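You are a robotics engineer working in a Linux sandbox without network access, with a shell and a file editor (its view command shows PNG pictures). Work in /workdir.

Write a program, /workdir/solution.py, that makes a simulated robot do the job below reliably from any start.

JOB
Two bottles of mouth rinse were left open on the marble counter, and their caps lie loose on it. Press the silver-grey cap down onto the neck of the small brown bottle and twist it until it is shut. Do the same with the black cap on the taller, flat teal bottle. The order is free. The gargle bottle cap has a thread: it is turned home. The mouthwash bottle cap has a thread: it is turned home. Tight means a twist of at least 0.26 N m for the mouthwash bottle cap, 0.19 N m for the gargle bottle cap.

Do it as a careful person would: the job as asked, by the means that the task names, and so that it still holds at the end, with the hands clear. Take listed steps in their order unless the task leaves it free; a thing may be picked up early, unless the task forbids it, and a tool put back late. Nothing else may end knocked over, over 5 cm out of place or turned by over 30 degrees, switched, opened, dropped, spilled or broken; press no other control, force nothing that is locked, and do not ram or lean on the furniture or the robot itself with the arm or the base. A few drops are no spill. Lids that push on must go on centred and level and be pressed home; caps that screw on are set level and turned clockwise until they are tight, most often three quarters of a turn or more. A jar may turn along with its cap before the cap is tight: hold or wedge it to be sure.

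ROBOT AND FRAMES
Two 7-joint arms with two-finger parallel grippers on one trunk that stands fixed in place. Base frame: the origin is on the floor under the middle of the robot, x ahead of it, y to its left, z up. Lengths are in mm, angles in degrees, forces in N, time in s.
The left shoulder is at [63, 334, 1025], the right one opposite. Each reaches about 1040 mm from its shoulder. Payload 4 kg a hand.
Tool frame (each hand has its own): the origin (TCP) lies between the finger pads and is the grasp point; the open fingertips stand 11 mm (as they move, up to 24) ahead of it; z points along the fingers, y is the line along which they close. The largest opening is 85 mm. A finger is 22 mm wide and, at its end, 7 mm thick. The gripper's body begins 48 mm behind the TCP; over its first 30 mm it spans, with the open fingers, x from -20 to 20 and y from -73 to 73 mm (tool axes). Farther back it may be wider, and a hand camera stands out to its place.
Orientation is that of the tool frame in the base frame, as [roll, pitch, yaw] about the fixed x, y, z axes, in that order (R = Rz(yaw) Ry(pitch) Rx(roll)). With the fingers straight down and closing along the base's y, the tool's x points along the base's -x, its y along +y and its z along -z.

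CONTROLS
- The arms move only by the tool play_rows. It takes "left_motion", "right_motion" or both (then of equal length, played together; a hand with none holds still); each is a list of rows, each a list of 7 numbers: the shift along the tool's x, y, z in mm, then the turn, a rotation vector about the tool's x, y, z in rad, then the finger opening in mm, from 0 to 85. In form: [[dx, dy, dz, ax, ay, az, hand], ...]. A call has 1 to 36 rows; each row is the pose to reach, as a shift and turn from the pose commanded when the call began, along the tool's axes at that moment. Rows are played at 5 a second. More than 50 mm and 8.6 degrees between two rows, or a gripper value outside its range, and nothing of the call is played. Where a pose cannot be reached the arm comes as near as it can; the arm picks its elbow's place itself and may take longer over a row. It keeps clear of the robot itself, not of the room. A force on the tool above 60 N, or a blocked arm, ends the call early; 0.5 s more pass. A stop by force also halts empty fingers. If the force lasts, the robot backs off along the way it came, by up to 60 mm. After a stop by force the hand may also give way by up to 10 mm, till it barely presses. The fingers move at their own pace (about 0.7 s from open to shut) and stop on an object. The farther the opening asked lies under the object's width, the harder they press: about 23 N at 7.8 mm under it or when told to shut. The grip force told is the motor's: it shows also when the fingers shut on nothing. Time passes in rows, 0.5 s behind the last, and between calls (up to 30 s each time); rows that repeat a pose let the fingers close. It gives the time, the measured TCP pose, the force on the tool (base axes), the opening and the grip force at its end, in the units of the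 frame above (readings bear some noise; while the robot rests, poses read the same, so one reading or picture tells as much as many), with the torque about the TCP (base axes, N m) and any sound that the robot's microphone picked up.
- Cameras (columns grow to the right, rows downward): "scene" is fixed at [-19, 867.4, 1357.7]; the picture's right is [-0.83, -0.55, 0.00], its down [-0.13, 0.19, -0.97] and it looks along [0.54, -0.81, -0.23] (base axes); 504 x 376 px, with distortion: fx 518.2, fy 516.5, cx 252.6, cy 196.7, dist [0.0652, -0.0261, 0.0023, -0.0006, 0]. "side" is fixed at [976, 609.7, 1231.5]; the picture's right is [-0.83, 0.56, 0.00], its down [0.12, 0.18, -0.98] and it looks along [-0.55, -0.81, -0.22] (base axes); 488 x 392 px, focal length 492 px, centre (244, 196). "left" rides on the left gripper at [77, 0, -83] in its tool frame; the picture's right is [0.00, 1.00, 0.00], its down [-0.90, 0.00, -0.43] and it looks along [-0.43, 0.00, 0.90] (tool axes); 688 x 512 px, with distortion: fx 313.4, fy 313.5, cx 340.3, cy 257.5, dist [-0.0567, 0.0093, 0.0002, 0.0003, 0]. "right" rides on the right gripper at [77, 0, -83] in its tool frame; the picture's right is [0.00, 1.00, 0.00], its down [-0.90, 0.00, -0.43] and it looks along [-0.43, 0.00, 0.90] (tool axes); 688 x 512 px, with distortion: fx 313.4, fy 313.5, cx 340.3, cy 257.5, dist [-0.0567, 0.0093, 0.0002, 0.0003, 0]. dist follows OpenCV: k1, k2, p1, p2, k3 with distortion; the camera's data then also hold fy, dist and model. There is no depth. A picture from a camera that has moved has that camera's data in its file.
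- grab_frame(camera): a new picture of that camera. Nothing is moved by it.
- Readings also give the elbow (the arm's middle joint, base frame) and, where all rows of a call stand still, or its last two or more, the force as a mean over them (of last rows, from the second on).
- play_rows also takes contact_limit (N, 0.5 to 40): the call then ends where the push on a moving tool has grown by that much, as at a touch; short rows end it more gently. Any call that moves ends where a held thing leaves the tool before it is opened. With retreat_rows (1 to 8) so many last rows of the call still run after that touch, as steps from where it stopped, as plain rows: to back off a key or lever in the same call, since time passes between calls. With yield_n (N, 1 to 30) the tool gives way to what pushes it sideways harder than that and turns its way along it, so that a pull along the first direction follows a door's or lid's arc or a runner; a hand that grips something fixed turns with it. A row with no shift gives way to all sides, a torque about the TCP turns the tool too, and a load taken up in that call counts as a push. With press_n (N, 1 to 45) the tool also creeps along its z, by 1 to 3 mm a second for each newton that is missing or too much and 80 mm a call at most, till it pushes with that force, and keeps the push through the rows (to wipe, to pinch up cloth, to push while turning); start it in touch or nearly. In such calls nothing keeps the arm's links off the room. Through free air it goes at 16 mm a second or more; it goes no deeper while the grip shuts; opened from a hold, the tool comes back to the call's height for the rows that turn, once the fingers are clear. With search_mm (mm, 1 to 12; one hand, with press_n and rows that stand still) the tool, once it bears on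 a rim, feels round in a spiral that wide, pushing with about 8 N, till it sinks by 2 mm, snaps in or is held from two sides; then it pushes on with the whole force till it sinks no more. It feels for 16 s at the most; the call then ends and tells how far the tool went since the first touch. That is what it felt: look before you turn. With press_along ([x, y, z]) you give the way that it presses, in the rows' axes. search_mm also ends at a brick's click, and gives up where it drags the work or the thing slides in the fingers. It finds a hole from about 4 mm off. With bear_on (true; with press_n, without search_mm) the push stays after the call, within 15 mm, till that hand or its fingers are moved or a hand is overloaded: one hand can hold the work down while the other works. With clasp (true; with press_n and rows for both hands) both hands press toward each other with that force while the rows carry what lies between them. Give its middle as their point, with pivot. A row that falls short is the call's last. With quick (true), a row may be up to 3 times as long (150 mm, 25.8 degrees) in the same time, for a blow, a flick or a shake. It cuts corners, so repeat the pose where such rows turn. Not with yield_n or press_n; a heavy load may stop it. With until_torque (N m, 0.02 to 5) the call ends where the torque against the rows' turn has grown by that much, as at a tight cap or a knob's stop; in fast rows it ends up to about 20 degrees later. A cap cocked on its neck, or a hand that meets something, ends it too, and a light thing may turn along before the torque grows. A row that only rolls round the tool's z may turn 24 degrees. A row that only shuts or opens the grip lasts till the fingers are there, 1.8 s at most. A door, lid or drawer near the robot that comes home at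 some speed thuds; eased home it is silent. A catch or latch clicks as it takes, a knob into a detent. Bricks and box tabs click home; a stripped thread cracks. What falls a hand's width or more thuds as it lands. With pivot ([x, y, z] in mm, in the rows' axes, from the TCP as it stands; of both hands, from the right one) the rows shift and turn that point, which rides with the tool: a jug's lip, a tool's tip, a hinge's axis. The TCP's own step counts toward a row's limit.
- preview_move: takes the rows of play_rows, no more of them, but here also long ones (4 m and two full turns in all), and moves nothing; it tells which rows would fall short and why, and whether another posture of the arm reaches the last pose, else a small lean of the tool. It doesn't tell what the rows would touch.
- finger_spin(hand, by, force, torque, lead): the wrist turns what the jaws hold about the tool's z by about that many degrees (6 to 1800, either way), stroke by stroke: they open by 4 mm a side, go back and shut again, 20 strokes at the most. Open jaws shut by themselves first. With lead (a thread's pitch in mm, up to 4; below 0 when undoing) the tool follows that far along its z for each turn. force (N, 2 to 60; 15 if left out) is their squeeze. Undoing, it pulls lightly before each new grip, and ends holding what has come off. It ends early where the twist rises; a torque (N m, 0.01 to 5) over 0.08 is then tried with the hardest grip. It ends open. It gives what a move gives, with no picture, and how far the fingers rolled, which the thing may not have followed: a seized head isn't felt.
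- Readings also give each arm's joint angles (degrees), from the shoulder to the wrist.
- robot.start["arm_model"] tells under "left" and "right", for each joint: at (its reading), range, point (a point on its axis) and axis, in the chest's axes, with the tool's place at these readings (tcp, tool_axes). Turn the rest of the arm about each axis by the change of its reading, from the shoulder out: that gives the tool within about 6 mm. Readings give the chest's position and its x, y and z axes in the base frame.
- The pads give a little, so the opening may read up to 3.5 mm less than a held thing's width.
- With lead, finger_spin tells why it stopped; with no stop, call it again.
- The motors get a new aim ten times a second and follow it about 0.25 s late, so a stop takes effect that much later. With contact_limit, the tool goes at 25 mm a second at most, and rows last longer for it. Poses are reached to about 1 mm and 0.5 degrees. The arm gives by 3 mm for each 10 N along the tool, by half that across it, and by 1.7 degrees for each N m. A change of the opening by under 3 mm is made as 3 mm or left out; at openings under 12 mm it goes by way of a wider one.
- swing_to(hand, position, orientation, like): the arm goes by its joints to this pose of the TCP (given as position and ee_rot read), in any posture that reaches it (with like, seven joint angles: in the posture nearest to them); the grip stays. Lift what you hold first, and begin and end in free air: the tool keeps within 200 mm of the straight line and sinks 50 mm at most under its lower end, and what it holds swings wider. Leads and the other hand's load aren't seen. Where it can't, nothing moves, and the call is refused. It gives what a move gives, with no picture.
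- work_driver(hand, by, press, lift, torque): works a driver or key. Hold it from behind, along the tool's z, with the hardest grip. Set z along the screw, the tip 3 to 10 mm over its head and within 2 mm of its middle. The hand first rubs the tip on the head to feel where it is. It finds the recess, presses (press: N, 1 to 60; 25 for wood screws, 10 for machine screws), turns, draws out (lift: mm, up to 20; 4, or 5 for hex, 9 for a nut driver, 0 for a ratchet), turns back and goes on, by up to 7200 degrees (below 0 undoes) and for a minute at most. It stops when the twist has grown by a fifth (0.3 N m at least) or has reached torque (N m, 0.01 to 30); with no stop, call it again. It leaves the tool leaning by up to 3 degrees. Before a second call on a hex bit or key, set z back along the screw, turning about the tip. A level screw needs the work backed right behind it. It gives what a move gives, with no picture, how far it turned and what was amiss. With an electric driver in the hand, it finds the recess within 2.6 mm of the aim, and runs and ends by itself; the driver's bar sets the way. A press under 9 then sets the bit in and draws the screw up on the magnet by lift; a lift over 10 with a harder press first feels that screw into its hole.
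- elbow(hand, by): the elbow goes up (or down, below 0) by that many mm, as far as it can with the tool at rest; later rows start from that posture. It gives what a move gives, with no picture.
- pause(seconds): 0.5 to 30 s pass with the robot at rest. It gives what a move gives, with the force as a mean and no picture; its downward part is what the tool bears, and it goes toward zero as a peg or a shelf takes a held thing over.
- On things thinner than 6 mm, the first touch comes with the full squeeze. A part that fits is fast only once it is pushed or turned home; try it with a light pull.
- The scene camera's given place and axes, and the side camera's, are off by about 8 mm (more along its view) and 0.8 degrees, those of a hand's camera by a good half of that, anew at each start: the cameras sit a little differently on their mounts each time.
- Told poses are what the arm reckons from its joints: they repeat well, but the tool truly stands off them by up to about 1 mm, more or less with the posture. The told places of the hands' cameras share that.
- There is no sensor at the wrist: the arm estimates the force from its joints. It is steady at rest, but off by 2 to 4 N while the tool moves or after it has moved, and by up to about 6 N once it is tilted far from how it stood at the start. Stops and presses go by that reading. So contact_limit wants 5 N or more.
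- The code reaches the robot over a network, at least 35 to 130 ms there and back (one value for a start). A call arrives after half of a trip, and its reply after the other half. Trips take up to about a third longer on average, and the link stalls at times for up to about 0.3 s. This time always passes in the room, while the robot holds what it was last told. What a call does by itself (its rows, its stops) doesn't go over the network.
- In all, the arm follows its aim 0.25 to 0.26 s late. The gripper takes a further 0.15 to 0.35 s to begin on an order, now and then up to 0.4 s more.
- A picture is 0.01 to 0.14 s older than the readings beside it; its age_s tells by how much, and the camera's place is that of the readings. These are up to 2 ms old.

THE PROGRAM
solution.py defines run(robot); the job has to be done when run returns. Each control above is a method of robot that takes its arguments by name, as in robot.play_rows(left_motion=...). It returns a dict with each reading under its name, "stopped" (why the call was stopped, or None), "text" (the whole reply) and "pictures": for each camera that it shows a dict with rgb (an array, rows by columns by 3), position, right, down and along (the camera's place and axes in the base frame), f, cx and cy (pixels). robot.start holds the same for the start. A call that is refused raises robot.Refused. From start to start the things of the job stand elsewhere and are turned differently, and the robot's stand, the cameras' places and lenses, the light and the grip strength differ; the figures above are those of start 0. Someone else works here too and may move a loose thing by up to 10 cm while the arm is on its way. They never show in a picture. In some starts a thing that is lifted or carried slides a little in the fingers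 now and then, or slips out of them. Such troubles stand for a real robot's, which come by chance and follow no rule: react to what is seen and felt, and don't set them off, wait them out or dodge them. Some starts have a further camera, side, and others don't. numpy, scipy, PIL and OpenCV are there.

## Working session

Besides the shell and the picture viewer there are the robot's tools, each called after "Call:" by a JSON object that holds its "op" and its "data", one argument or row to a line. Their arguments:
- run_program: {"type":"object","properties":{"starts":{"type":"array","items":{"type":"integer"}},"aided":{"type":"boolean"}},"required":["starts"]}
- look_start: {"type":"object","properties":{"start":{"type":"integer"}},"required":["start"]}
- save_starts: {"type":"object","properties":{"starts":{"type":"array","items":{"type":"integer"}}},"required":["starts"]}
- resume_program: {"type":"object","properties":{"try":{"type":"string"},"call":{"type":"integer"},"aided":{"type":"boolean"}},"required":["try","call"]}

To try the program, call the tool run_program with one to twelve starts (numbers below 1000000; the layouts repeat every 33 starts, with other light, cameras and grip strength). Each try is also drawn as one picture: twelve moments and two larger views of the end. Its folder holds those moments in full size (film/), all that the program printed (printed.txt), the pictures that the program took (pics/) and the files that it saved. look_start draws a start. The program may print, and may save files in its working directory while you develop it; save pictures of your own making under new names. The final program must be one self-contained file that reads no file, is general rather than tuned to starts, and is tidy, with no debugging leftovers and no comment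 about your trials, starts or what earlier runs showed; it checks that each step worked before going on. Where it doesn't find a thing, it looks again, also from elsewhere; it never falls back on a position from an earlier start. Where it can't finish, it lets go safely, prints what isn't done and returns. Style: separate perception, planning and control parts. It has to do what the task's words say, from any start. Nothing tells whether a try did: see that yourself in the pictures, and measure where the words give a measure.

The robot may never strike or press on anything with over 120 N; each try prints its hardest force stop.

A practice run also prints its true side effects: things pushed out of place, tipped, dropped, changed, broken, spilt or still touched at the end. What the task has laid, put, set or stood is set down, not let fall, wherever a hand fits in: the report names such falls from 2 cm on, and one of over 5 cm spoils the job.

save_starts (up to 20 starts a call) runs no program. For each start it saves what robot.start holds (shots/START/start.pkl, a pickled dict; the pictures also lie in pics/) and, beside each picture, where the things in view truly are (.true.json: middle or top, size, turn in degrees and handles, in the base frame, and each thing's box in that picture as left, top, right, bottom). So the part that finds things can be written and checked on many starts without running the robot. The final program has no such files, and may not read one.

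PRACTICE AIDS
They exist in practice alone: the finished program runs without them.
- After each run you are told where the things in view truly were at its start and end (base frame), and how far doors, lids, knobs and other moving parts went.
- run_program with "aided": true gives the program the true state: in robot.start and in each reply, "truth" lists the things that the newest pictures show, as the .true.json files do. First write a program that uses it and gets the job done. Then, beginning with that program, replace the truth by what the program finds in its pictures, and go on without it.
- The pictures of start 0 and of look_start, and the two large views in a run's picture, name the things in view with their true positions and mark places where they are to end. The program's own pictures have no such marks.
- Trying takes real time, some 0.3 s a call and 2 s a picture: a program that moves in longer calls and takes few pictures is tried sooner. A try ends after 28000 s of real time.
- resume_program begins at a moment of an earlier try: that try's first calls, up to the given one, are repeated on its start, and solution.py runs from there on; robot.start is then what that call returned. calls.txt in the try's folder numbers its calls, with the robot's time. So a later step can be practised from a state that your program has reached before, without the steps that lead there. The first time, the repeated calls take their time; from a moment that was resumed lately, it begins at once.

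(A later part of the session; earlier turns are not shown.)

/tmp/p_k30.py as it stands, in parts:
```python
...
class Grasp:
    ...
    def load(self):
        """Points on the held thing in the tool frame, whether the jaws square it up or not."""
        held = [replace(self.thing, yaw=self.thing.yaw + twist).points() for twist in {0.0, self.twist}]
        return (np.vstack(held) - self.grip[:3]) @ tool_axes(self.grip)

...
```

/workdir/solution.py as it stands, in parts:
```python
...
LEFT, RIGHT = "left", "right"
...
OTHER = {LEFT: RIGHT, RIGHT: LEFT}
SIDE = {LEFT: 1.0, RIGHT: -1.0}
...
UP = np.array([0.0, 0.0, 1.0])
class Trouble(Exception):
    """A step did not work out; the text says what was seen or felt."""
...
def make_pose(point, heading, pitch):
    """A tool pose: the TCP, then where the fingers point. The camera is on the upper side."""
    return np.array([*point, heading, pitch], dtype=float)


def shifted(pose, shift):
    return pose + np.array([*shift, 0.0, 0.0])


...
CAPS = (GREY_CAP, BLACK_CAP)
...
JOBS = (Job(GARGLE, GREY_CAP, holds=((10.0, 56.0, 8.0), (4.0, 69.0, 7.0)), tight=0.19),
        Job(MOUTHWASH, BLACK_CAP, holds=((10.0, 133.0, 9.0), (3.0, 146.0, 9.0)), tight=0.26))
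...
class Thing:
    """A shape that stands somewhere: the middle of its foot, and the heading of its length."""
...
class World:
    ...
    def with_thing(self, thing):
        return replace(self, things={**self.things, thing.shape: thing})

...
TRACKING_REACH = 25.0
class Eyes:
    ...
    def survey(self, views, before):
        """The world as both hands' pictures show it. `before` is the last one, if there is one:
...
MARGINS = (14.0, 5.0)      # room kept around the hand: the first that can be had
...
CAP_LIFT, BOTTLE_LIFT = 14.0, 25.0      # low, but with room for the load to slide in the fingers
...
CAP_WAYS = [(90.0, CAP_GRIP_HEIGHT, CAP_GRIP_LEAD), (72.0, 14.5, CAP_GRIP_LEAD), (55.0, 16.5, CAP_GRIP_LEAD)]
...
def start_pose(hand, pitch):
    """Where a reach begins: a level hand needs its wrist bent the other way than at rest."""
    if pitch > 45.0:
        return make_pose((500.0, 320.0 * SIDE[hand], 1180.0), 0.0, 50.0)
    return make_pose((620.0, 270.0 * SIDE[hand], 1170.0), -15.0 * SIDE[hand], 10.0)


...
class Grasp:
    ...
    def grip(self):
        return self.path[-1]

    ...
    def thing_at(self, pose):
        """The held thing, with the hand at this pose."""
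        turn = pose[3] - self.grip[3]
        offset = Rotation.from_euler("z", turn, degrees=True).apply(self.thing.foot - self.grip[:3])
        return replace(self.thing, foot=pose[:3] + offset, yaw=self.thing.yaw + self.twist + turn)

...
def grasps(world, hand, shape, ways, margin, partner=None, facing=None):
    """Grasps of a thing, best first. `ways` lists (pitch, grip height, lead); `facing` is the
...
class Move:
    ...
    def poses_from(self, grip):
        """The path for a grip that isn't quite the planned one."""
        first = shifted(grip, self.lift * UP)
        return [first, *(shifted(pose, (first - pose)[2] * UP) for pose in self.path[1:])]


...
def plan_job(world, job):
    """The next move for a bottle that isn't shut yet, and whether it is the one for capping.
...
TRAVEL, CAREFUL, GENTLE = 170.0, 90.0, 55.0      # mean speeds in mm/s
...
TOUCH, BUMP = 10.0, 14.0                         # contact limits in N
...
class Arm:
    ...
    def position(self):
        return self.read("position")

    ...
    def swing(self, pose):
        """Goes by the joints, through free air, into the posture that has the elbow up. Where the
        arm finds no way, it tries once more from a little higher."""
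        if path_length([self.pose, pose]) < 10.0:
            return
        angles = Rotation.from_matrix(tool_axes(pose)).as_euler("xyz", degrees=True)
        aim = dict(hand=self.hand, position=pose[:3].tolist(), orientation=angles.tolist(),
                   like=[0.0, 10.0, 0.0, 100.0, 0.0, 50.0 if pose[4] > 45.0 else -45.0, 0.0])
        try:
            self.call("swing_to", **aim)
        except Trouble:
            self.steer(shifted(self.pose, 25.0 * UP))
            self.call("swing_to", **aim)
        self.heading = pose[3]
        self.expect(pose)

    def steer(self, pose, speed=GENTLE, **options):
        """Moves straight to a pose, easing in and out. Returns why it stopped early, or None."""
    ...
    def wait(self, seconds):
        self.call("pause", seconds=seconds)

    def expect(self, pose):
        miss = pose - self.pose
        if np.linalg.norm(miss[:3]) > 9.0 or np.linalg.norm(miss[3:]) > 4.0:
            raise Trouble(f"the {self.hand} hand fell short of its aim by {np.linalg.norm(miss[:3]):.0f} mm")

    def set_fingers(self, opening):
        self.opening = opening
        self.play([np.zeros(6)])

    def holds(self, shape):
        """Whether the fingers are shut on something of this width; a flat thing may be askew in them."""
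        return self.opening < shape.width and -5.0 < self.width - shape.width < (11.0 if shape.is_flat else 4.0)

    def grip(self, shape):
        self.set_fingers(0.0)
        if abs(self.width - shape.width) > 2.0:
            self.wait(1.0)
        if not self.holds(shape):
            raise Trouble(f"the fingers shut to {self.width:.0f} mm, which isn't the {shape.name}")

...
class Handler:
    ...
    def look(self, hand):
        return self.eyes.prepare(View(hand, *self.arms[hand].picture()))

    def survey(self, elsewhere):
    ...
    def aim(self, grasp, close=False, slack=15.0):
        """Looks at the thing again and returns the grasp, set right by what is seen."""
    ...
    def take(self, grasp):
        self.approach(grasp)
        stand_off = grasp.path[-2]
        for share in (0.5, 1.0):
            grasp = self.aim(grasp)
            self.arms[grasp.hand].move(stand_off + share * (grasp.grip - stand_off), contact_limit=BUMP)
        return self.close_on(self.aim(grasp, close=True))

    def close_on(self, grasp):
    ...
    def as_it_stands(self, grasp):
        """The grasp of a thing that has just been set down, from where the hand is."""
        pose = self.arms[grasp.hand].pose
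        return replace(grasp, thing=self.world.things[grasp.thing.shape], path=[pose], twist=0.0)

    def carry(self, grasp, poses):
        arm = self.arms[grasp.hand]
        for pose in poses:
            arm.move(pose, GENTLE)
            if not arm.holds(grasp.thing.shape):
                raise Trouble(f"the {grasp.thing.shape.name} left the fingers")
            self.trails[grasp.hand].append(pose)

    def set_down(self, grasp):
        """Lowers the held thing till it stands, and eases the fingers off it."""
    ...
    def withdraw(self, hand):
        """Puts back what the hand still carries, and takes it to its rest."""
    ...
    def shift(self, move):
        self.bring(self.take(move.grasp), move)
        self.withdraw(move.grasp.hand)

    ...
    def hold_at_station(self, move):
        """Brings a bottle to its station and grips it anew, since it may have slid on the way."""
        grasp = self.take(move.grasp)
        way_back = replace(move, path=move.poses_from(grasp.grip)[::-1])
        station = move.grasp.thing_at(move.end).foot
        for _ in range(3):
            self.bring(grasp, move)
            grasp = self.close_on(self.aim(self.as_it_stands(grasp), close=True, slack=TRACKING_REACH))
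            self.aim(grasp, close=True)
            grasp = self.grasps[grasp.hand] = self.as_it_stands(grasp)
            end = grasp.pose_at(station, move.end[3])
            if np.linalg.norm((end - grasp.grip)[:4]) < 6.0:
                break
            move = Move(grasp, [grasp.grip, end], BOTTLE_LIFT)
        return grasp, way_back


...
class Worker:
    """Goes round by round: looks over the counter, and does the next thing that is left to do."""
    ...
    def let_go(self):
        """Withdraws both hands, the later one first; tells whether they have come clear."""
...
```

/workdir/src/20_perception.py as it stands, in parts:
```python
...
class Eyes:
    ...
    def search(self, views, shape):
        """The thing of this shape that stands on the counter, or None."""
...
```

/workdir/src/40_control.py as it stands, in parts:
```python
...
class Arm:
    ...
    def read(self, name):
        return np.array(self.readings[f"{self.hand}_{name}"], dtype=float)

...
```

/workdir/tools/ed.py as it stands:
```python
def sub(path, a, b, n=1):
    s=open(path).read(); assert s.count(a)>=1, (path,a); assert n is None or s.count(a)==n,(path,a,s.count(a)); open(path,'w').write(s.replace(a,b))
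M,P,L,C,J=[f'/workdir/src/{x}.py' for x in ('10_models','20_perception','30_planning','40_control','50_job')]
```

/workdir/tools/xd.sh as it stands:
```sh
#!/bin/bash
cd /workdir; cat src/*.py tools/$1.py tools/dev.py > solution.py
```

Call:
{"op": "run_program", "data": {
  "starts": [76,83,66],
  "aided": true
}}

```text
start 76: the program ran to its end; ended at 543 s after 335 calls; force stops 0; side effects: none; picture: runs/031_start76/film.png
truly, at the start (base frame, mm): gargle bottle middle [767.0, 98.0, 904.0], turned 168.0 degrees; mouthwash bottle middle [716.0, -35.0, 945.0], turned -62.0 degrees; gargle bottle cap middle [660.0, 170.0, 860.0], turned 180.0 degrees; mouthwash bottle cap middle [650.0, -170.0, 860.0], turned 180.0 degrees; heated roller middle [750.0, 225.0, 881.0], turned -180.0 degrees
truly, at the end (base frame, mm): gargle bottle middle [769.0, 98.0, 904.0], turned 171.0 degrees; mouthwash bottle middle [705.0, -39.0, 945.0], turned -59.0 degrees; developer bottle pump middle [695.0, -415.0, 1044.0], slid to -0.0 (shut 0.0, open 12.0); developer bottle middle [700.0, -415.0, 934.0], turned -90.0 degrees; gargling cup middle [690.0, -575.0, 895.0], turned -180.0 degrees; face towel middle [712.0, 403.0, 853.0], its own corners [[613.0, 507.0, 853.0], [607.0, 309.0, 853.0], [806.0, 303.0, 853.0], [812.0, 500.0, 853.0]], 100% lying open
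truly, parts that move: developer bottle pump slides from 0 (shut) to 12 (open) mm: -0 at the start, -0 to -0 on the way, -0 at the end; roller case button slides from 0 (shut) to 2 (open) mm: -0 at the start, -0 to -0 on the way, -0 at the end; roller case lid turns from 0 (shut) to 100 (open) degrees: -0 at the start, -0 to -0 on the way, -0 at the end; facial steamer switch turns from -7 (shut) to 7 (open) degrees: -7 at the start, -7 to -7 on the way, -7 at the end; wax warmer dial turns from 0 (shut) to 180 (open) degrees: 0 at the start, 0 to 0 on the way, 0 at the end; straightener arm turns from 0 (shut) to 9 (open) degrees: 9 at the start, 9 to 9 on the way, 9 at the end; straightener heat switch slides from 0 (shut) to 20 (open) mm: 0 at the start, 0 to 0 on the way, 0 at the end; kettle lid turns from 0 (shut) to 82 (open) degrees: -0 at the start, -0 to -0 on the way, -0 at the end
CARRY g 0 len 123 foot z 850.0 tilt 0 off [ 0.5 -0.2] dz -0.1 w 52.2
CARRY g 1 len 123 foot z 874.0 tilt 1 off [0.9 0.3] dz -0.7 w 52.2
CARRY g 2 len 123 foot z 850.0 tilt 1 off [ 0.7 -0.5] dz 0.3 w 52.2
CARRY g 3 len 123 foot z 875.0 tilt 0 off [ 1.7 -0.4] dz -0.7 w 52.2
CARRY g 4 len 123 foot z 875.0 tilt 0 off [ 1.7 -1.4] dz -1.0 w 52.2
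CARRY g 5 len 123 foot z 876.0 tilt 0 off [ 1.1 -1.6] dz -0.6 w 52.5
CARRY g 6 len 123 foot z 877.0 tilt 0 off [ 0.6 -0.9] dz 0.4 w 52.5
CARRY g 7 len 123 foot z 850.0 tilt 0 off [-13.   -0.3] dz 1.5 w 52.9
CARRY g 8 len 123 foot z 877.0 tilt 1 off [0.8 0.3] dz -0.2 w 52.9
CARRY g 9 len 123 foot z 879.0 tilt 1 off [ 0.5 -0.1] dz 0.7 w 52.9
CARRY m 0 len 105 foot z 875.0 tilt 0 off [-0.  -1.3] dz 0.5 w 42.2
CARRY m 1 len 105 foot z 875.0 tilt 0 off [-0.2 -1.3] dz 0.8 w 41.4
CARRY m 2 len 105 foot z 875.0 tilt 0 off [-0.5 -1.5] dz 0.5 w 41.4
CARRY m 3 len 105 foot z 872.0 tilt 0 off [-0.8 -1. ] dz -0.2 w 41.4
CARRY m 4 len 105 foot z 856.0 tilt 0 off [-0.8  0.1] dz 0.6 w 41.4
CARRY m 5 len 105 foot z 876.0 tilt 0 off [-0.5 -1.6] dz 0.2 w 41.4
CARRY m 6 len 105 foot z 850.0 tilt 1 off [ 0.9 -1.3] dz 1.2 w 42.2
CARRY m 7 len 105 foot z 851.0 tilt 1 off [-0.3 -0.6] dz 1.1 w 41.4
CARRY m 8 len 105 foot z 849.0 tilt 7 off [7.4 0.8] dz 4.3 w 43.7
CARRY m 9 len 105 foot z 850.0 tilt 4 off [-5.5 -0.4] dz 1.2 w 42.9

start 83: the program ran to its end; ended at 198 s after 89 calls; force stops 0; side effects: none; picture: runs/031_start83/film.png
truly, at the start (base frame, mm): gargle bottle middle [810.0, 64.0, 904.0], turned 102.0 degrees; mouthwash bottle middle [769.0, -140.0, 945.0], turned 142.0 degrees; developer bottle pump middle [744.0, -465.0, 1044.0], slid to -0.0 (shut 0.0, open 12.0); mouthwash bottle cap middle [700.0, -220.0, 860.0], turned 180.0 degrees
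truly, at the end (base frame, mm): gargle bottle middle [877.0, 127.0, 904.0], turned 103.0 degrees; mouthwash bottle middle [769.0, -140.0, 945.0], turned 142.0 degrees; developer bottle pump middle [744.0, -465.0, 1044.0], slid to -0.0 (shut 0.0, open 12.0); developer bottle middle [750.0, -465.0, 934.0], turned -90.0 degrees
truly, parts that move: developer bottle pump slides from 0 (shut) to 12 (open) mm: -0 at the start, -0 to -0 on the way, -0 at the end; roller case button slides from 0 (shut) to 2 (open) mm: -0 at the start, -0 to -0 on the way, -0 at the end; roller case lid turns from 0 (shut) to 100 (open) degrees: -0 at the start, -0 to -0 on the way, -0 at the end; wax warmer dial turns from 0 (shut) to 180 (open) degrees: 0 at the start, 0 to 0 on the way, 0 at the end; towel warmer button slides from 0 (shut) to 2 (open) mm: -0 at the start, -0 to -0 on the way, -0 at the end; straightener arm turns from 0 (shut) to 9 (open) degrees: 9 at the start, 9 to 9 on the way, 9 at the end; facial steamer switch turns from -7 (shut) to 7 (open) degrees: -7 at the start, -7 to -7 on the way, -7 at the end; straightener heat switch slides from 0 (shut) to 20 (open) mm: 0 at the start, 0 to 0 on the way, 0 at the end
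the gargle bottle isn't where it was
the right hand was stopped in row 17 (right hand): the held thing left the tool; the commanded pose is now the measured one

start 66: the program ran to its end; ended at 417 s after 208 calls; force stops 0; side effects: none; picture: runs/031_start66/film.png
truly, at the start (base frame, mm): gargle bottle middle [781.0, 68.0, 904.0], turned 112.0 degrees; mouthwash bottle middle [781.0, -56.0, 945.0], turned -97.0 degrees
truly, at the end (base frame, mm): gargle bottle middle [833.0, 23.0, 904.0], turned 115.0 degrees; mouthwash bottle middle [780.0, -57.0, 945.0], turned -81.0 degrees; developer bottle pump middle [745.0, -415.0, 1044.0], slid to -0.0 (shut 0.0, open 12.0); developer bottle middle [750.0, -415.0, 934.0], turned -90.0 degrees; gargling cup middle [740.0, -575.0, 895.0], turned 180.0 degrees
truly, parts that move: developer bottle pump slides from 0 (shut) to 12 (open) mm: -0 at the start, -0 to -0 on the way, -0 at the end; roller case button slides from 0 (shut) to 2 (open) mm: -0 at the start, -0 to -0 on the way, -0 at the end; roller case lid turns from 0 (shut) to 100 (open) degrees: -0 at the start, -0 to -0 on the way, -0 at the end; wax warmer dial turns from 0 (shut) to 180 (open) degrees: 0 at the start, 0 to 0 on the way, 0 at the end; straightener arm turns from 0 (shut) to 9 (open) degrees: 9 at the start, 9 to 9 on the way, 9 at the end; facial steamer switch turns from -7 (shut) to 7 (open) degrees: -7 at the start, -7 to -7 on the way, -7 at the end; kettle lid turns from 0 (shut) to 82 (open) degrees: -0 at the start, -0 to -0 on the way, -0 at the end; straightener heat switch slides from 0 (shut) to 20 (open) mm: 0 at the start, 0 to 0 on the way, 0 at the end
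the gargle bottle isn't where it was
CARRY m 0 len 153 foot z 874.0 tilt 0 off [ 0.6 -1.7] dz 0.0 w 42.1
CARRY m 1 len 153 foot z 876.0 tilt 0 off [0.4 0.8] dz -0.4 w 42.1
CARRY m 2 len 153 foot z 875.0 tilt 0 off [-0.9  0.1] dz -0.3 w 42.1
CARRY m 3 len 153 foot z 851.0 tilt 1 off [1. 0.] dz -0.1 w 42.1
CARRY m 4 len 153 foot z 876.0 tilt 0 off [-0.6 -0.4] dz 0.4 w 42.1
CARRY m 5 len 153 foot z 850.0 tilt 1 off [-1.6 -0.8] dz 0.8 w 42.1
CARRY m 6 len 153 foot z 876.0 tilt 0 off [-0.5 -0.4] dz -0.2 w 42.1
CARRY m 7 len 153 foot z 877.0 tilt 0 off [-0.5  0.3] dz -0.2 w 42.1
CARRY m 8 len 153 foot z 851.0 tilt 0 off [-0.6 -0.9] dz 1.1 w 42.1
CARRY m 9 len 153 foot z 851.0 tilt 1 off [-0.9  2. ] dz 0.1 w 42.1
```

```bash
cd /workdir; n=$(grep -n 'fell short' runs/030_start80/log.txt | head -1 | cut -d: -f1); sed -n "$((n-42)),$((n+14))p" runs/030_start80/log.txt | grep -v -E 'PIC|track' | sed -E 's/F \[[^]]*\] Mz [^ ]+ [^ ]+ oy [^ ]+//' | cut -c1-230; python3 - <<'E'
import pickle
s=pickle.load(open('/workdir/shots/0/start.pkl','rb'))
m=s['arm_model']
for h in m:
    print(h, m[h] if not isinstance(m[h],dict) else {k:(v if k!='joints' else None) for k,v in m[h].items()})
    for j in m[h].get('joints',[]): print(j)
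E
```

```text
140 243s survey l  p [ 640.   110.6 1149.8]  w 85.0 j [  6  31 -41  57  36  78 -40] 
143 247s survey l  p [ 659.3  290.1 1148.1]  w 85.0 j [-45  46 -76  61  17  73  46] 
146 252s survey/swing l  p [ 439.5  469.6 1200.4]  w 85.0 j [-20 -15   1 104   0  51   0] 
147 256s survey r  p [ 540.3 -149.6 1134.7]  w 85.0 j [-16   0 -44 111  35  25 -45] 
150 259s survey r  p [ 640.  -109.9 1150.6]  w 85.0 j [  6  31 -42  57  36  78 -41] 
153 263s survey r  p [ 660.8 -289.5 1150.2]  w 85.0 j [-44  46 -75  60  16  73  47] 
156 269s survey/swing r  p [ 439.7 -470.1 1200. ]  w 85.0 j [-20 -15   0 104   0  51   1] 
    world 849.9 620.0 g+[817.1  71. ]-0 m[ 785.9 -117.4]66 mC[ 701. -169.]0
157 287s shift/take/approach/swing r  p [ 620.1 -269.6 1169.9]  w 85.0 j [ -5   6  -1 129  32 -38 -22] 
158 287s shift/take/approach/set_fingers r  p [ 620.2 -269.6 1169.8]  w 85.0 j [ -5   6  -1 129  31 -38 -22] 
159 291s shift/take/approach r  p [ 755.  -184.8 1140. ]  w 85.0 j [  -2   45    9   39  130  -84 -106] 
162 294s shift/take/approach r {'contact_limit': 14.0} p [ 755.8 -185.6 1108.3]  w 85.0 j [  -2   44   10   45  130  -80 -102] 
165 298s shift/take/approach r {'contact_limit': 14.0} p [ 755.9 -185.6 1075.7]  w 85.0 j [ -2  45   9  50 129 -76 -97] 
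168 302s shift/take r {'contact_limit': 14.0} p [ 768.4 -157.8 1040.6]  w 85.0 j [  1  47   9  52 128 -71 -96] 
171 306s shift/take r {'contact_limit': 14.0} p [ 780.6 -130.6 1006.1]  w 85.0 j [  2  51   7  51 128 -68 -96] 
174 312s shift/take/close_on r  p [ 780.6 -130.7 1005.3]  w 85.0 j [  2  51   7  51 128 -68 -95] 
175 313s shift/take/close_on/grip/set_fingers r  p [ 780.3 -130.9 1004.9]  w 42.0 j [  2  51   7  50 128 -68 -96] 
176 315s shift/bring/carry r  p [ 780.5 -131.2 1029.3]  w 42.0 j [  3  50   8  49 128 -70 -98] 
177 320s shift/bring/carry r  p [ 765.5  -86.9 1029.9]  w 42.0 j [  61   76  112   71   94  -70 -175] 
178 323s shift/bring/set_down r {'contact_limit': 10.0} p [ 765.8  -87.6 1004.5]  w 42.0 j [  62   78  110   74   92  -68 -174] 
179 325s shift/bring/set_down/set_fingers r  p [ 765.9  -87.6 1004.7]  w 51.4 j [  62   78  110   74   92  -68 -174] 
180 326s shift/bring/set_down r  p [ 764.7  -86.7 1004.8]  w 51.4 j [  62   78  110   73   93  -68 -174] 
181 327s shift/withdraw/set_fingers r  p [ 765.7  -86.6 1004.5]  w 85.0 j [  62   78  110   73   93  -68 -174] 
182 330s shift/withdraw r  p [ 705.6  -76.3 1074.9]  w 85.0 j [  68   72  117   78   98  -74 -173] 
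183 331s shift/withdraw r  p [ 706.5  -77.1 1123.4]  w 85.0 j [  64   71  125   70   94  -84 -176] ['right hand out of reach, approached as far as the arm can: row 3 (row 3: joint 7 at its end (1 is at the shoulder); short by 16.0
184 332s shift/withdraw r  p [ 705.6  -76.5 1128.3]  w 85.0 j [  64   71  125   70   95  -84 -175] ['right hand out of reach, approached as far as the arm can: row 1 (row 1: joint 7 at its end (1 is at the shoulder); short by 4.0 
>>> the right hand fell short of its aim by 12 mm; letting go and looking again
185 332s let_go/withdraw/set_fingers r  p [ 705.7  -76.5 1127.9]  w 85.0 j [  64   71  125   70   95  -84 -175] 
186 333s let_go/withdraw r  p [ 705.9  -77.  1133.5]  w 85.0 j [  63   72  128   69   92  -86 -175] ['right hand out of reach, approached as far as the arm can: row 2 (row 2: joint 7 at its end (1 is at the shoulder); short by 3.0
187 334s let_go/withdraw r  p [ 705.3  -75.6 1136.9]  w 85.0 j [  64   70  125   69   95  -84 -175] ['right hand out of reach, approached as far as the arm can: row 2 (row 2: joint 7 at its end (1 is at the shoulder); short by 3.0
188 337s let_go/withdraw r  p [ 499.4 -319.6 1181.4]  w 85.0 j [  68   47  139  105  112  -94 -119] 
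189 349s let_go/withdraw/swing r  p [ 440.  -470.2 1200.5]  w 85.0 j [-18 -15   1 104   1  51   0] 
190 350s let_go/withdraw/set_fingers r  p [ 440.  -470.2 1200.5]  w 85.0 j [-18 -15   1 104   1  51   0] 
191 350s let_go/withdraw/set_fingers l  p [ 439.8  469.9 1200.3]  w 85.0 j [-20 -15   1 104   0  51   0] 
192 354s survey l  p [ 519.4   59.3 1149.2]  w 85.0 j [ 11  22 -58  85  61  79 -88] 
195 358s survey l  p [ 590.   200.7 1170.3]  w 85.0 j [-36  32 -85  75  41  73 -17] 
198 360s survey l  p [ 690.2  229.7 1144.4]  w 85.0 j [-35  46 -85  66  46  68   1] 
201 366s survey/swing l  p [ 440.   470.1 1199.9]  w 85.0 j [-20 -15   0 104  -1  51   1] 
left {'at': [33.57, 5.36, 0.18, 74.29, -0.02, 100.3, 146.6], 'range': [[-175.0, 175.0], [-126.0, 126.0], [-175.0, 175.0], [2.0, 145.0], [-175.0, 175.0], [-117.0, 117.0], [-175.0, 175.0]], 'point': [[60.0, 330.0, -128.4], [63.0, 334.5, 0.0], [82.9, 328.9, 209.5], [95.7, 312.7, 418.9], [263.4, 194.6, 456.4], [350.3, 137.1, 475.4], [350.3, 136.8, 308.0]], 'axis': [[0.0, 0.0, -1.0], [0.553, 0.8332, 0.0], [0.0778, -0.0517, 0.9956], [0.5504, 0.8349, 0.0003], [0.8213, -0.5415, 0.1797], [0.5504, 0.8349, -0.0001], [0.0007, -0.0005, -1.0]], 'slides': [False, False, False, False, False, False, False], 'tcp': [350.4, 136.7, 165.9], 'tool_axes': [[-1.0, 0.0, -0.0007], [0.0, 1.0, -0.0005], [0.0007, -0.0005, -1.0]]}
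right {'at': [25.78, 7.15, -9.48, 65.48, 1.23, 107.5, 145.17], 'range': [[-175.0, 175.0], [-126.0, 126.0], [-175.0, 175.0], [2.0, 145.0], [-175.0, 175.0], [-117.0, 117.0], [-175.0, 175.0]], 'point': [[60.0, -330.0, -128.4], [62.3, -334.8, 0.0], [88.7, -329.2, 208.7], [108.6, -312.6, 417.6], [268.1, -193.9, 480.3], [351.0, -136.0, 512.1], [350.8, -136.0, 344.7]], 'axis': [[0.0, 0.0, 1.0], [-0.4349, 0.9005, 0.0], [-0.112, -0.0541, -0.9922], [-0.5761, 0.8171, 0.0205], [-0.7831, -0.5447, -0.3002], [-0.571, 0.821, -0.0001], [0.0004, 0.0003, 1.0]], 'slides': [False, False, False, False, False, False, False], 'tcp': [350.8, -136.0, 202.6], 'tool_axes': [[-1.0, 0.0003, 0.0004], [0.0003, 1.0, -0.0003], [-0.0004, -0.0003, -1.0]]}
```

```bash
cd /workdir; python3 - <<'E'
import re,glob
import numpy as np
for f in sorted(glob.glob('runs/02[0-5]_start*/log.txt')+glob.glob('runs/030_start*/log.txt')):
    L=open(f).read().split('\n'); cur=None
    for l in L:
        m=re.search(r' p \[ *([-\d.]+) +([-\d.]+) +([-\d.]+) *\].* w ([\d.]+) j \[(.*?)\]',l)
        if not m: continue
        j=np.array(m.group(5).split(),int); w=float(m.group(4))
        if 'shift/take/approach/swing' in l: cur=[]
        if cur is not None and 'shift' in l:
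            tag='A' if ('approach ' in l and len(cur)==0) else 'G' if 'grip/set_fingers' in l else 'E' if 'set_down/set_f' in l else 'O' if 'withdraw ' in l else None
            if tag: cur.append((tag,j[2],*j[4:],w,float(m.group(3))))
            if 'withdraw/swing' in l:
                g=[c for c in cur if c[0]=='G']
                if g and g[0][5]>38: print(f[5:-8],'g' if g[0][5]>48 else 'm',g[0][6],' '.join(f"{c[0]}({c[1]}|{c[2]},{c[3]},{c[4]})" for c in cur))
                cur=None
E
```

```text
021_start13 m 991.8 A(-8|82,-44,-58) G(-8|64,-43,-36) E(38|-76,-28,29) O(38|-80,-34,32) O(38|-97,-35,61) O(0|33,-38,-23)
021_start13 m 993.3 A(2|-87,-54,62) G(6|-71,-48,40) E(-42|72,-23,-23) O(-44|72,-27,-24) O(-47|98,-24,-60) O(-28|28,-36,-16)
021_start15 m 999.1 A(-32|34,18,-19) G(-18|36,5,-22) E(-74|42,32,27) O(-78|39,34,27) O(-82|37,45,26) O(-60|19,-33,-2)
021_start17 g 913.3 A(-1|4,-8,-3) G(2|1,-30,-2) E(21|-33,-31,4) O(22|-36,-36,5) O(57|-63,-2,32) O(-3|32,-38,-22)
021_start17 g 912.0 A(1|2,-14,-2) G(1|2,-40,-2) E(15|-29,-34,5) O(15|-31,-39,6) O(42|-57,-9,34) O(-11|30,-37,-20)
021_start6 m 993.3 A(-10|104,-51,-81) G(-15|90,-44,-55) E(44|-53,-20,7) O(46|-55,-24,9) O(81|-82,6,30) O(29|35,-40,-27)
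021_start6 m 994.8 A(11|-62,-30,45) G(7|-42,-36,24) E(-109|53,44,53) O(-110|50,50,47) O(-112|50,53,46) O(-51|23,-34,-9)
024_start34 g 922.6 A(12|129,-59,-116) G(4|117,-38,-95) E(6|62,-14,-55) O(-9|80,-8,-68) O(32|134,-32,-132) O(38|36,-40,-29)
024_start34 g 912.6 A(-2|2,-17,-1) G(-1|0,-49,1) E(-18|54,-31,-21) O(-19|56,-35,-21) O(-26|98,-24,-72) O(-6|32,-39,-22)
024_start49 g 912.2 A(-12|2,-19,0) G(-7|-1,-63,5) E(-6|-9,-57,7) O(-7|-11,-62,6) O(-3|-25,-21,21) O(2|32,-38,-23)
025_start33 m 997.4 A(2|120,-64,-94) G(-2|111,-51,-78) E(2|63,-15,-54) O(-7|75,-12,-64) O(15|117,-23,-112) O(32|35,-41,-27)
025_start33 m 998.9 A(-32|40,13,-30) G(2|38,-8,-36) E(-96|46,58,50) O(-100|43,65,50) O(-101|41,74,49) O(-57|20,-34,-4)
025_start36 m 992.5 A(-12|83,-41,-59) G(-12|67,-40,-37) E(26|-45,-32,13) O(27|-49,-39,14) O(36|-68,-26,40) O(4|33,-38,-24)
025_start36 m 998.8 A(-18|-110,-75,79) G(-14|-100,-62,64) E(-41|-21,50,76) O(-42|-22,56,76) O(-41|-20,66,68) O(-98|-34,-42,71)
025_start38 g 911.4 A(-4|0,-19,1) G(-3|-1,-56,2) E(-7|25,-44,-6) O(-8|28,-49,-6) O(-26|55,-19,-38) O(-13|30,-38,-20)
025_start40 g 920.7 A(13|174,-20,-174) G(-27|145,21,-137) E(5|129,-5,-130) O(5|126,-5,-126) O(35|143,-32,-152) O(104|53,-74,-68)
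025_start47 m 997.4 A(7|115,-46,-97) G(0|100,-38,-73) E(48|23,14,-67) O(54|25,19,-67) O(50|24,31,-60) O(76|43,-48,-40)
025_start47 m 1007.2 A(94|-51,59,-2) G(83|-62,45,4) E(44|-80,82,90) O(46|-78,91,89) O(44|-78,96,79) O(54|-142,42,149)
025_start51 m 997.9 A(4|117,-53,-97) G(-1|106,-39,-81) E(39|39,7,-72) O(47|40,9,-72) O(34|36,24,-60) O(89|49,-54,-49)
025_start51 m 998.7 A(82|-53,27,13) G(51|-63,7,24) E(-46|-17,21,66) O(-51|-18,26,66) O(-48|-18,38,58) O(-94|-26,-38,60)
030_start66 m 996.4 A(0|120,-64,-93) G(-2|113,-52,-80) E(-3|72,-11,-63) O(-4|74,-14,-63) O(15|115,-22,-110) O(34|35,-40,-27)
030_start66 m 998.6 A(-39|47,13,-36) G(4|42,-10,-39) E(-100|42,79,66) O(-100|38,85,68) O(-100|38,87,68) O(-62|17,-33,0)
030_start80 m 1006.4 A(96|-54,62,-4) G(86|-63,49,1) E(49|-84,84,91) O(51|-82,92,90) O(49|-81,96,79) O(64|-139,44,145)
030_start82 m 996.9 A(-1|124,-79,-100) G(1|122,-72,-100) E(88|102,-36,-174) O(93|108,-39,-173) O(107|106,-55,-176) O(109|53,-83,-75)
030_start82 m 999.8 A(-14|-110,-48,90) G(-8|-89,-38,67) E(-20|-41,50,80) O(-22|-41,53,81) O(-19|-38,64,70) O(-21|-151,37,161)
030_start83 g 911.7 A(-1|2,-9,-1) G(1|2,-31,-3) E(22|-35,-28,6) O(21|-36,-36,5) O(53|-61,-5,32) O(-2|31,-38,-22)
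030_start83 g 911.7 A(0|3,-14,-3) G(2|2,-40,-3) E(16|-30,-34,4) O(17|-32,-39,5) O(43|-56,-10,32) O(-9|31,-38,-21)
```

```bash
cd /workdir; cat > /tmp/e.py <<'E'
exec(open('/workdir/tools/ed.py').read())
sub(L,"    if pitch > 45.0:\n        return make_pose((500","    if pitch > 30.0:\n        return make_pose((500")
sub(C,"50.0 if pose[4] > 45.0 else -45.0","50.0 if pose[4] > 30.0 else -45.0")
sub(J,'''    def carry(self, grasp, poses):
        arm = self.arms[grasp.hand]
        for pose in poses:
            arm.move(pose, GENTLE)
            if not arm.holds(grasp.thing.shape):
                raise Trouble(f"the {grasp.thing.shape.name} left the fingers")
            self.trails[grasp.hand].append(pose)
''','''    def take_anew(self, grasp):
        """Grips a bottle that has just been set down, and that may have slid in the fingers."""
        return self.close_on(self.aim(self.as_it_stands(grasp), close=True, slack=TRACKING_REACH))

    def haul(self, grasp, pose):
        """Carries a bottle by feel: one that slides down and drags on the counter would tip over,
        so it is stood there and gripped anew."""
        arm, shape = self.arms[grasp.hand], grasp.thing.shape
        for _ in range(4):
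            if not arm.steer(pose, GENTLE, contact_limit=TOUCH):
                return arm.expect(pose)
            arm.wait(1.0)
            if not arm.holds(shape):
                raise Trouble(f"the {shape.name} left the fingers")
            self.set_down(grasp)
            self.take_anew(grasp)
            arm.move(shifted(arm.pose, (pose - arm.pose)[2] * UP))
        raise Trouble(f"the {shape.name} keeps meeting something")

    def carry(self, grasp, poses):
        arm, shape = self.arms[grasp.hand], grasp.thing.shape
        for pose in poses:
            if shape in CAPS:
                arm.move(pose, GENTLE)
            else:
                self.haul(grasp, pose)
            if not arm.holds(shape):
                raise Trouble(f"the {shape.name} left the fingers")
            self.trails[grasp.hand].append(pose)
''')
sub(J,"            grasp = self.close_on(self.aim(self.as_it_stands(grasp), close=True, slack=TRACKING_REACH))\n            self.aim(","            grasp = self.take_anew(grasp)\n            self.aim(")
E
python3 /tmp/e.py
cat > tools/x6.py <<'E'

def run(robot):
    w = Worker(robot); h = w.handler
    h.survey(False)
    for job, hand, rise in ((JOBS[0], LEFT, 115.0), (JOBS[1], RIGHT, 195.0)):
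        arm = h.arms[hand]
        try:
            for k in range(7):
                g = next((g for m in MARGINS for hd in (hand, OTHER[hand]) for g in grasps(h.world, hd, job.cap, CAP_WAYS[:1], m)), None)
                if g is None: print('no grasp'); break
                arm = h.arms[g.hand]
                if k == 0 or slipped: grasp = h.take(g)
                else: grasp = h.close_on(grasp)
                top = shifted(grasp.grip, np.array([h.world.edge + 45 - grasp.grip[0], 60.0 * SIDE[g.hand], rise]))
                slipped = False
                try:
                    h.carry(grasp, [shifted(grasp.grip, CAP_LIFT * UP), top, shifted(top, (0, 50 * SIDE[g.hand], 0)), top, shifted(grasp.grip, CAP_LIFT * UP)])
                    h.set_down(grasp)
                except Trouble as t:
                    slipped = True; at = arm.position; arm.wait(2.0)
                    h.trails.pop(g.hand, None); arm.set_fingers(62.0); arm.move(shifted(top, (0, 0, 195 - rise))); SPY.truth.pop(job.cap.name, None); h.look(g.hand)
                    t = SPY.truth.get(job.cap.name)
                    print('SLIP', job.cap.name[0], k, 'h', round(at[2] - 876), t and (np.array(t['centre']) - [*at[:2], 0], t.get('tilt')))
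                    h.withdraw(g.hand)
                    if not t or abs(t['centre'][2] - 860) > 2: break
                    h.world = h.world.with_thing(Thing(job.cap, np.array([*t['centre'][:2], h.world.top])))
            if arm.hand in h.grasps: h.withdraw(arm.hand)
        except Trouble as t:
            print(t); w.let_go()
    job = JOBS[1]
    for _ in range(2):
        try:
            h.survey(False)
            move, cap = plan_job(h.world, job)
            if move.grasp.thing.shape in CAPS:
                h.shift(move); h.survey(False); move, cap = plan_job(h.world, job)
            grasp = h.take(move.grasp); arm = h.arms[grasp.hand]
            poses = move.poses_from(grasp.grip)
            for k in range(8):
                path = poses if k % 2 == 0 else poses[::-1]; n = SPY.n
                h.carry(grasp, path)
                h.look(grasp.hand); t = SPY.truth[job.bottle.name]
                exp = grasp.thing_at(arm.pose).foot
                print('CARRY', k, 'calls', SPY.n - n, 'foot z', t['foot_top_z'][0], 'tilt', t.get('tilt'), 'off', np.array(t['centre'][:2]) - exp[:2], 'dz', round(arm.position[2] - path[-1][2], 1))
                h.set_down(grasp)
                grasp = h.take_anew(grasp)
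                grasp = h.grasps[grasp.hand] = h.as_it_stands(grasp)
            h.withdraw(grasp.hand); break
        except Trouble as t:
            print(t); w.let_go()
E
tools/xd.sh x6; python3 -c "import ast;ast.parse(open('/workdir/solution.py').read())"
```

```text
(no output)
```

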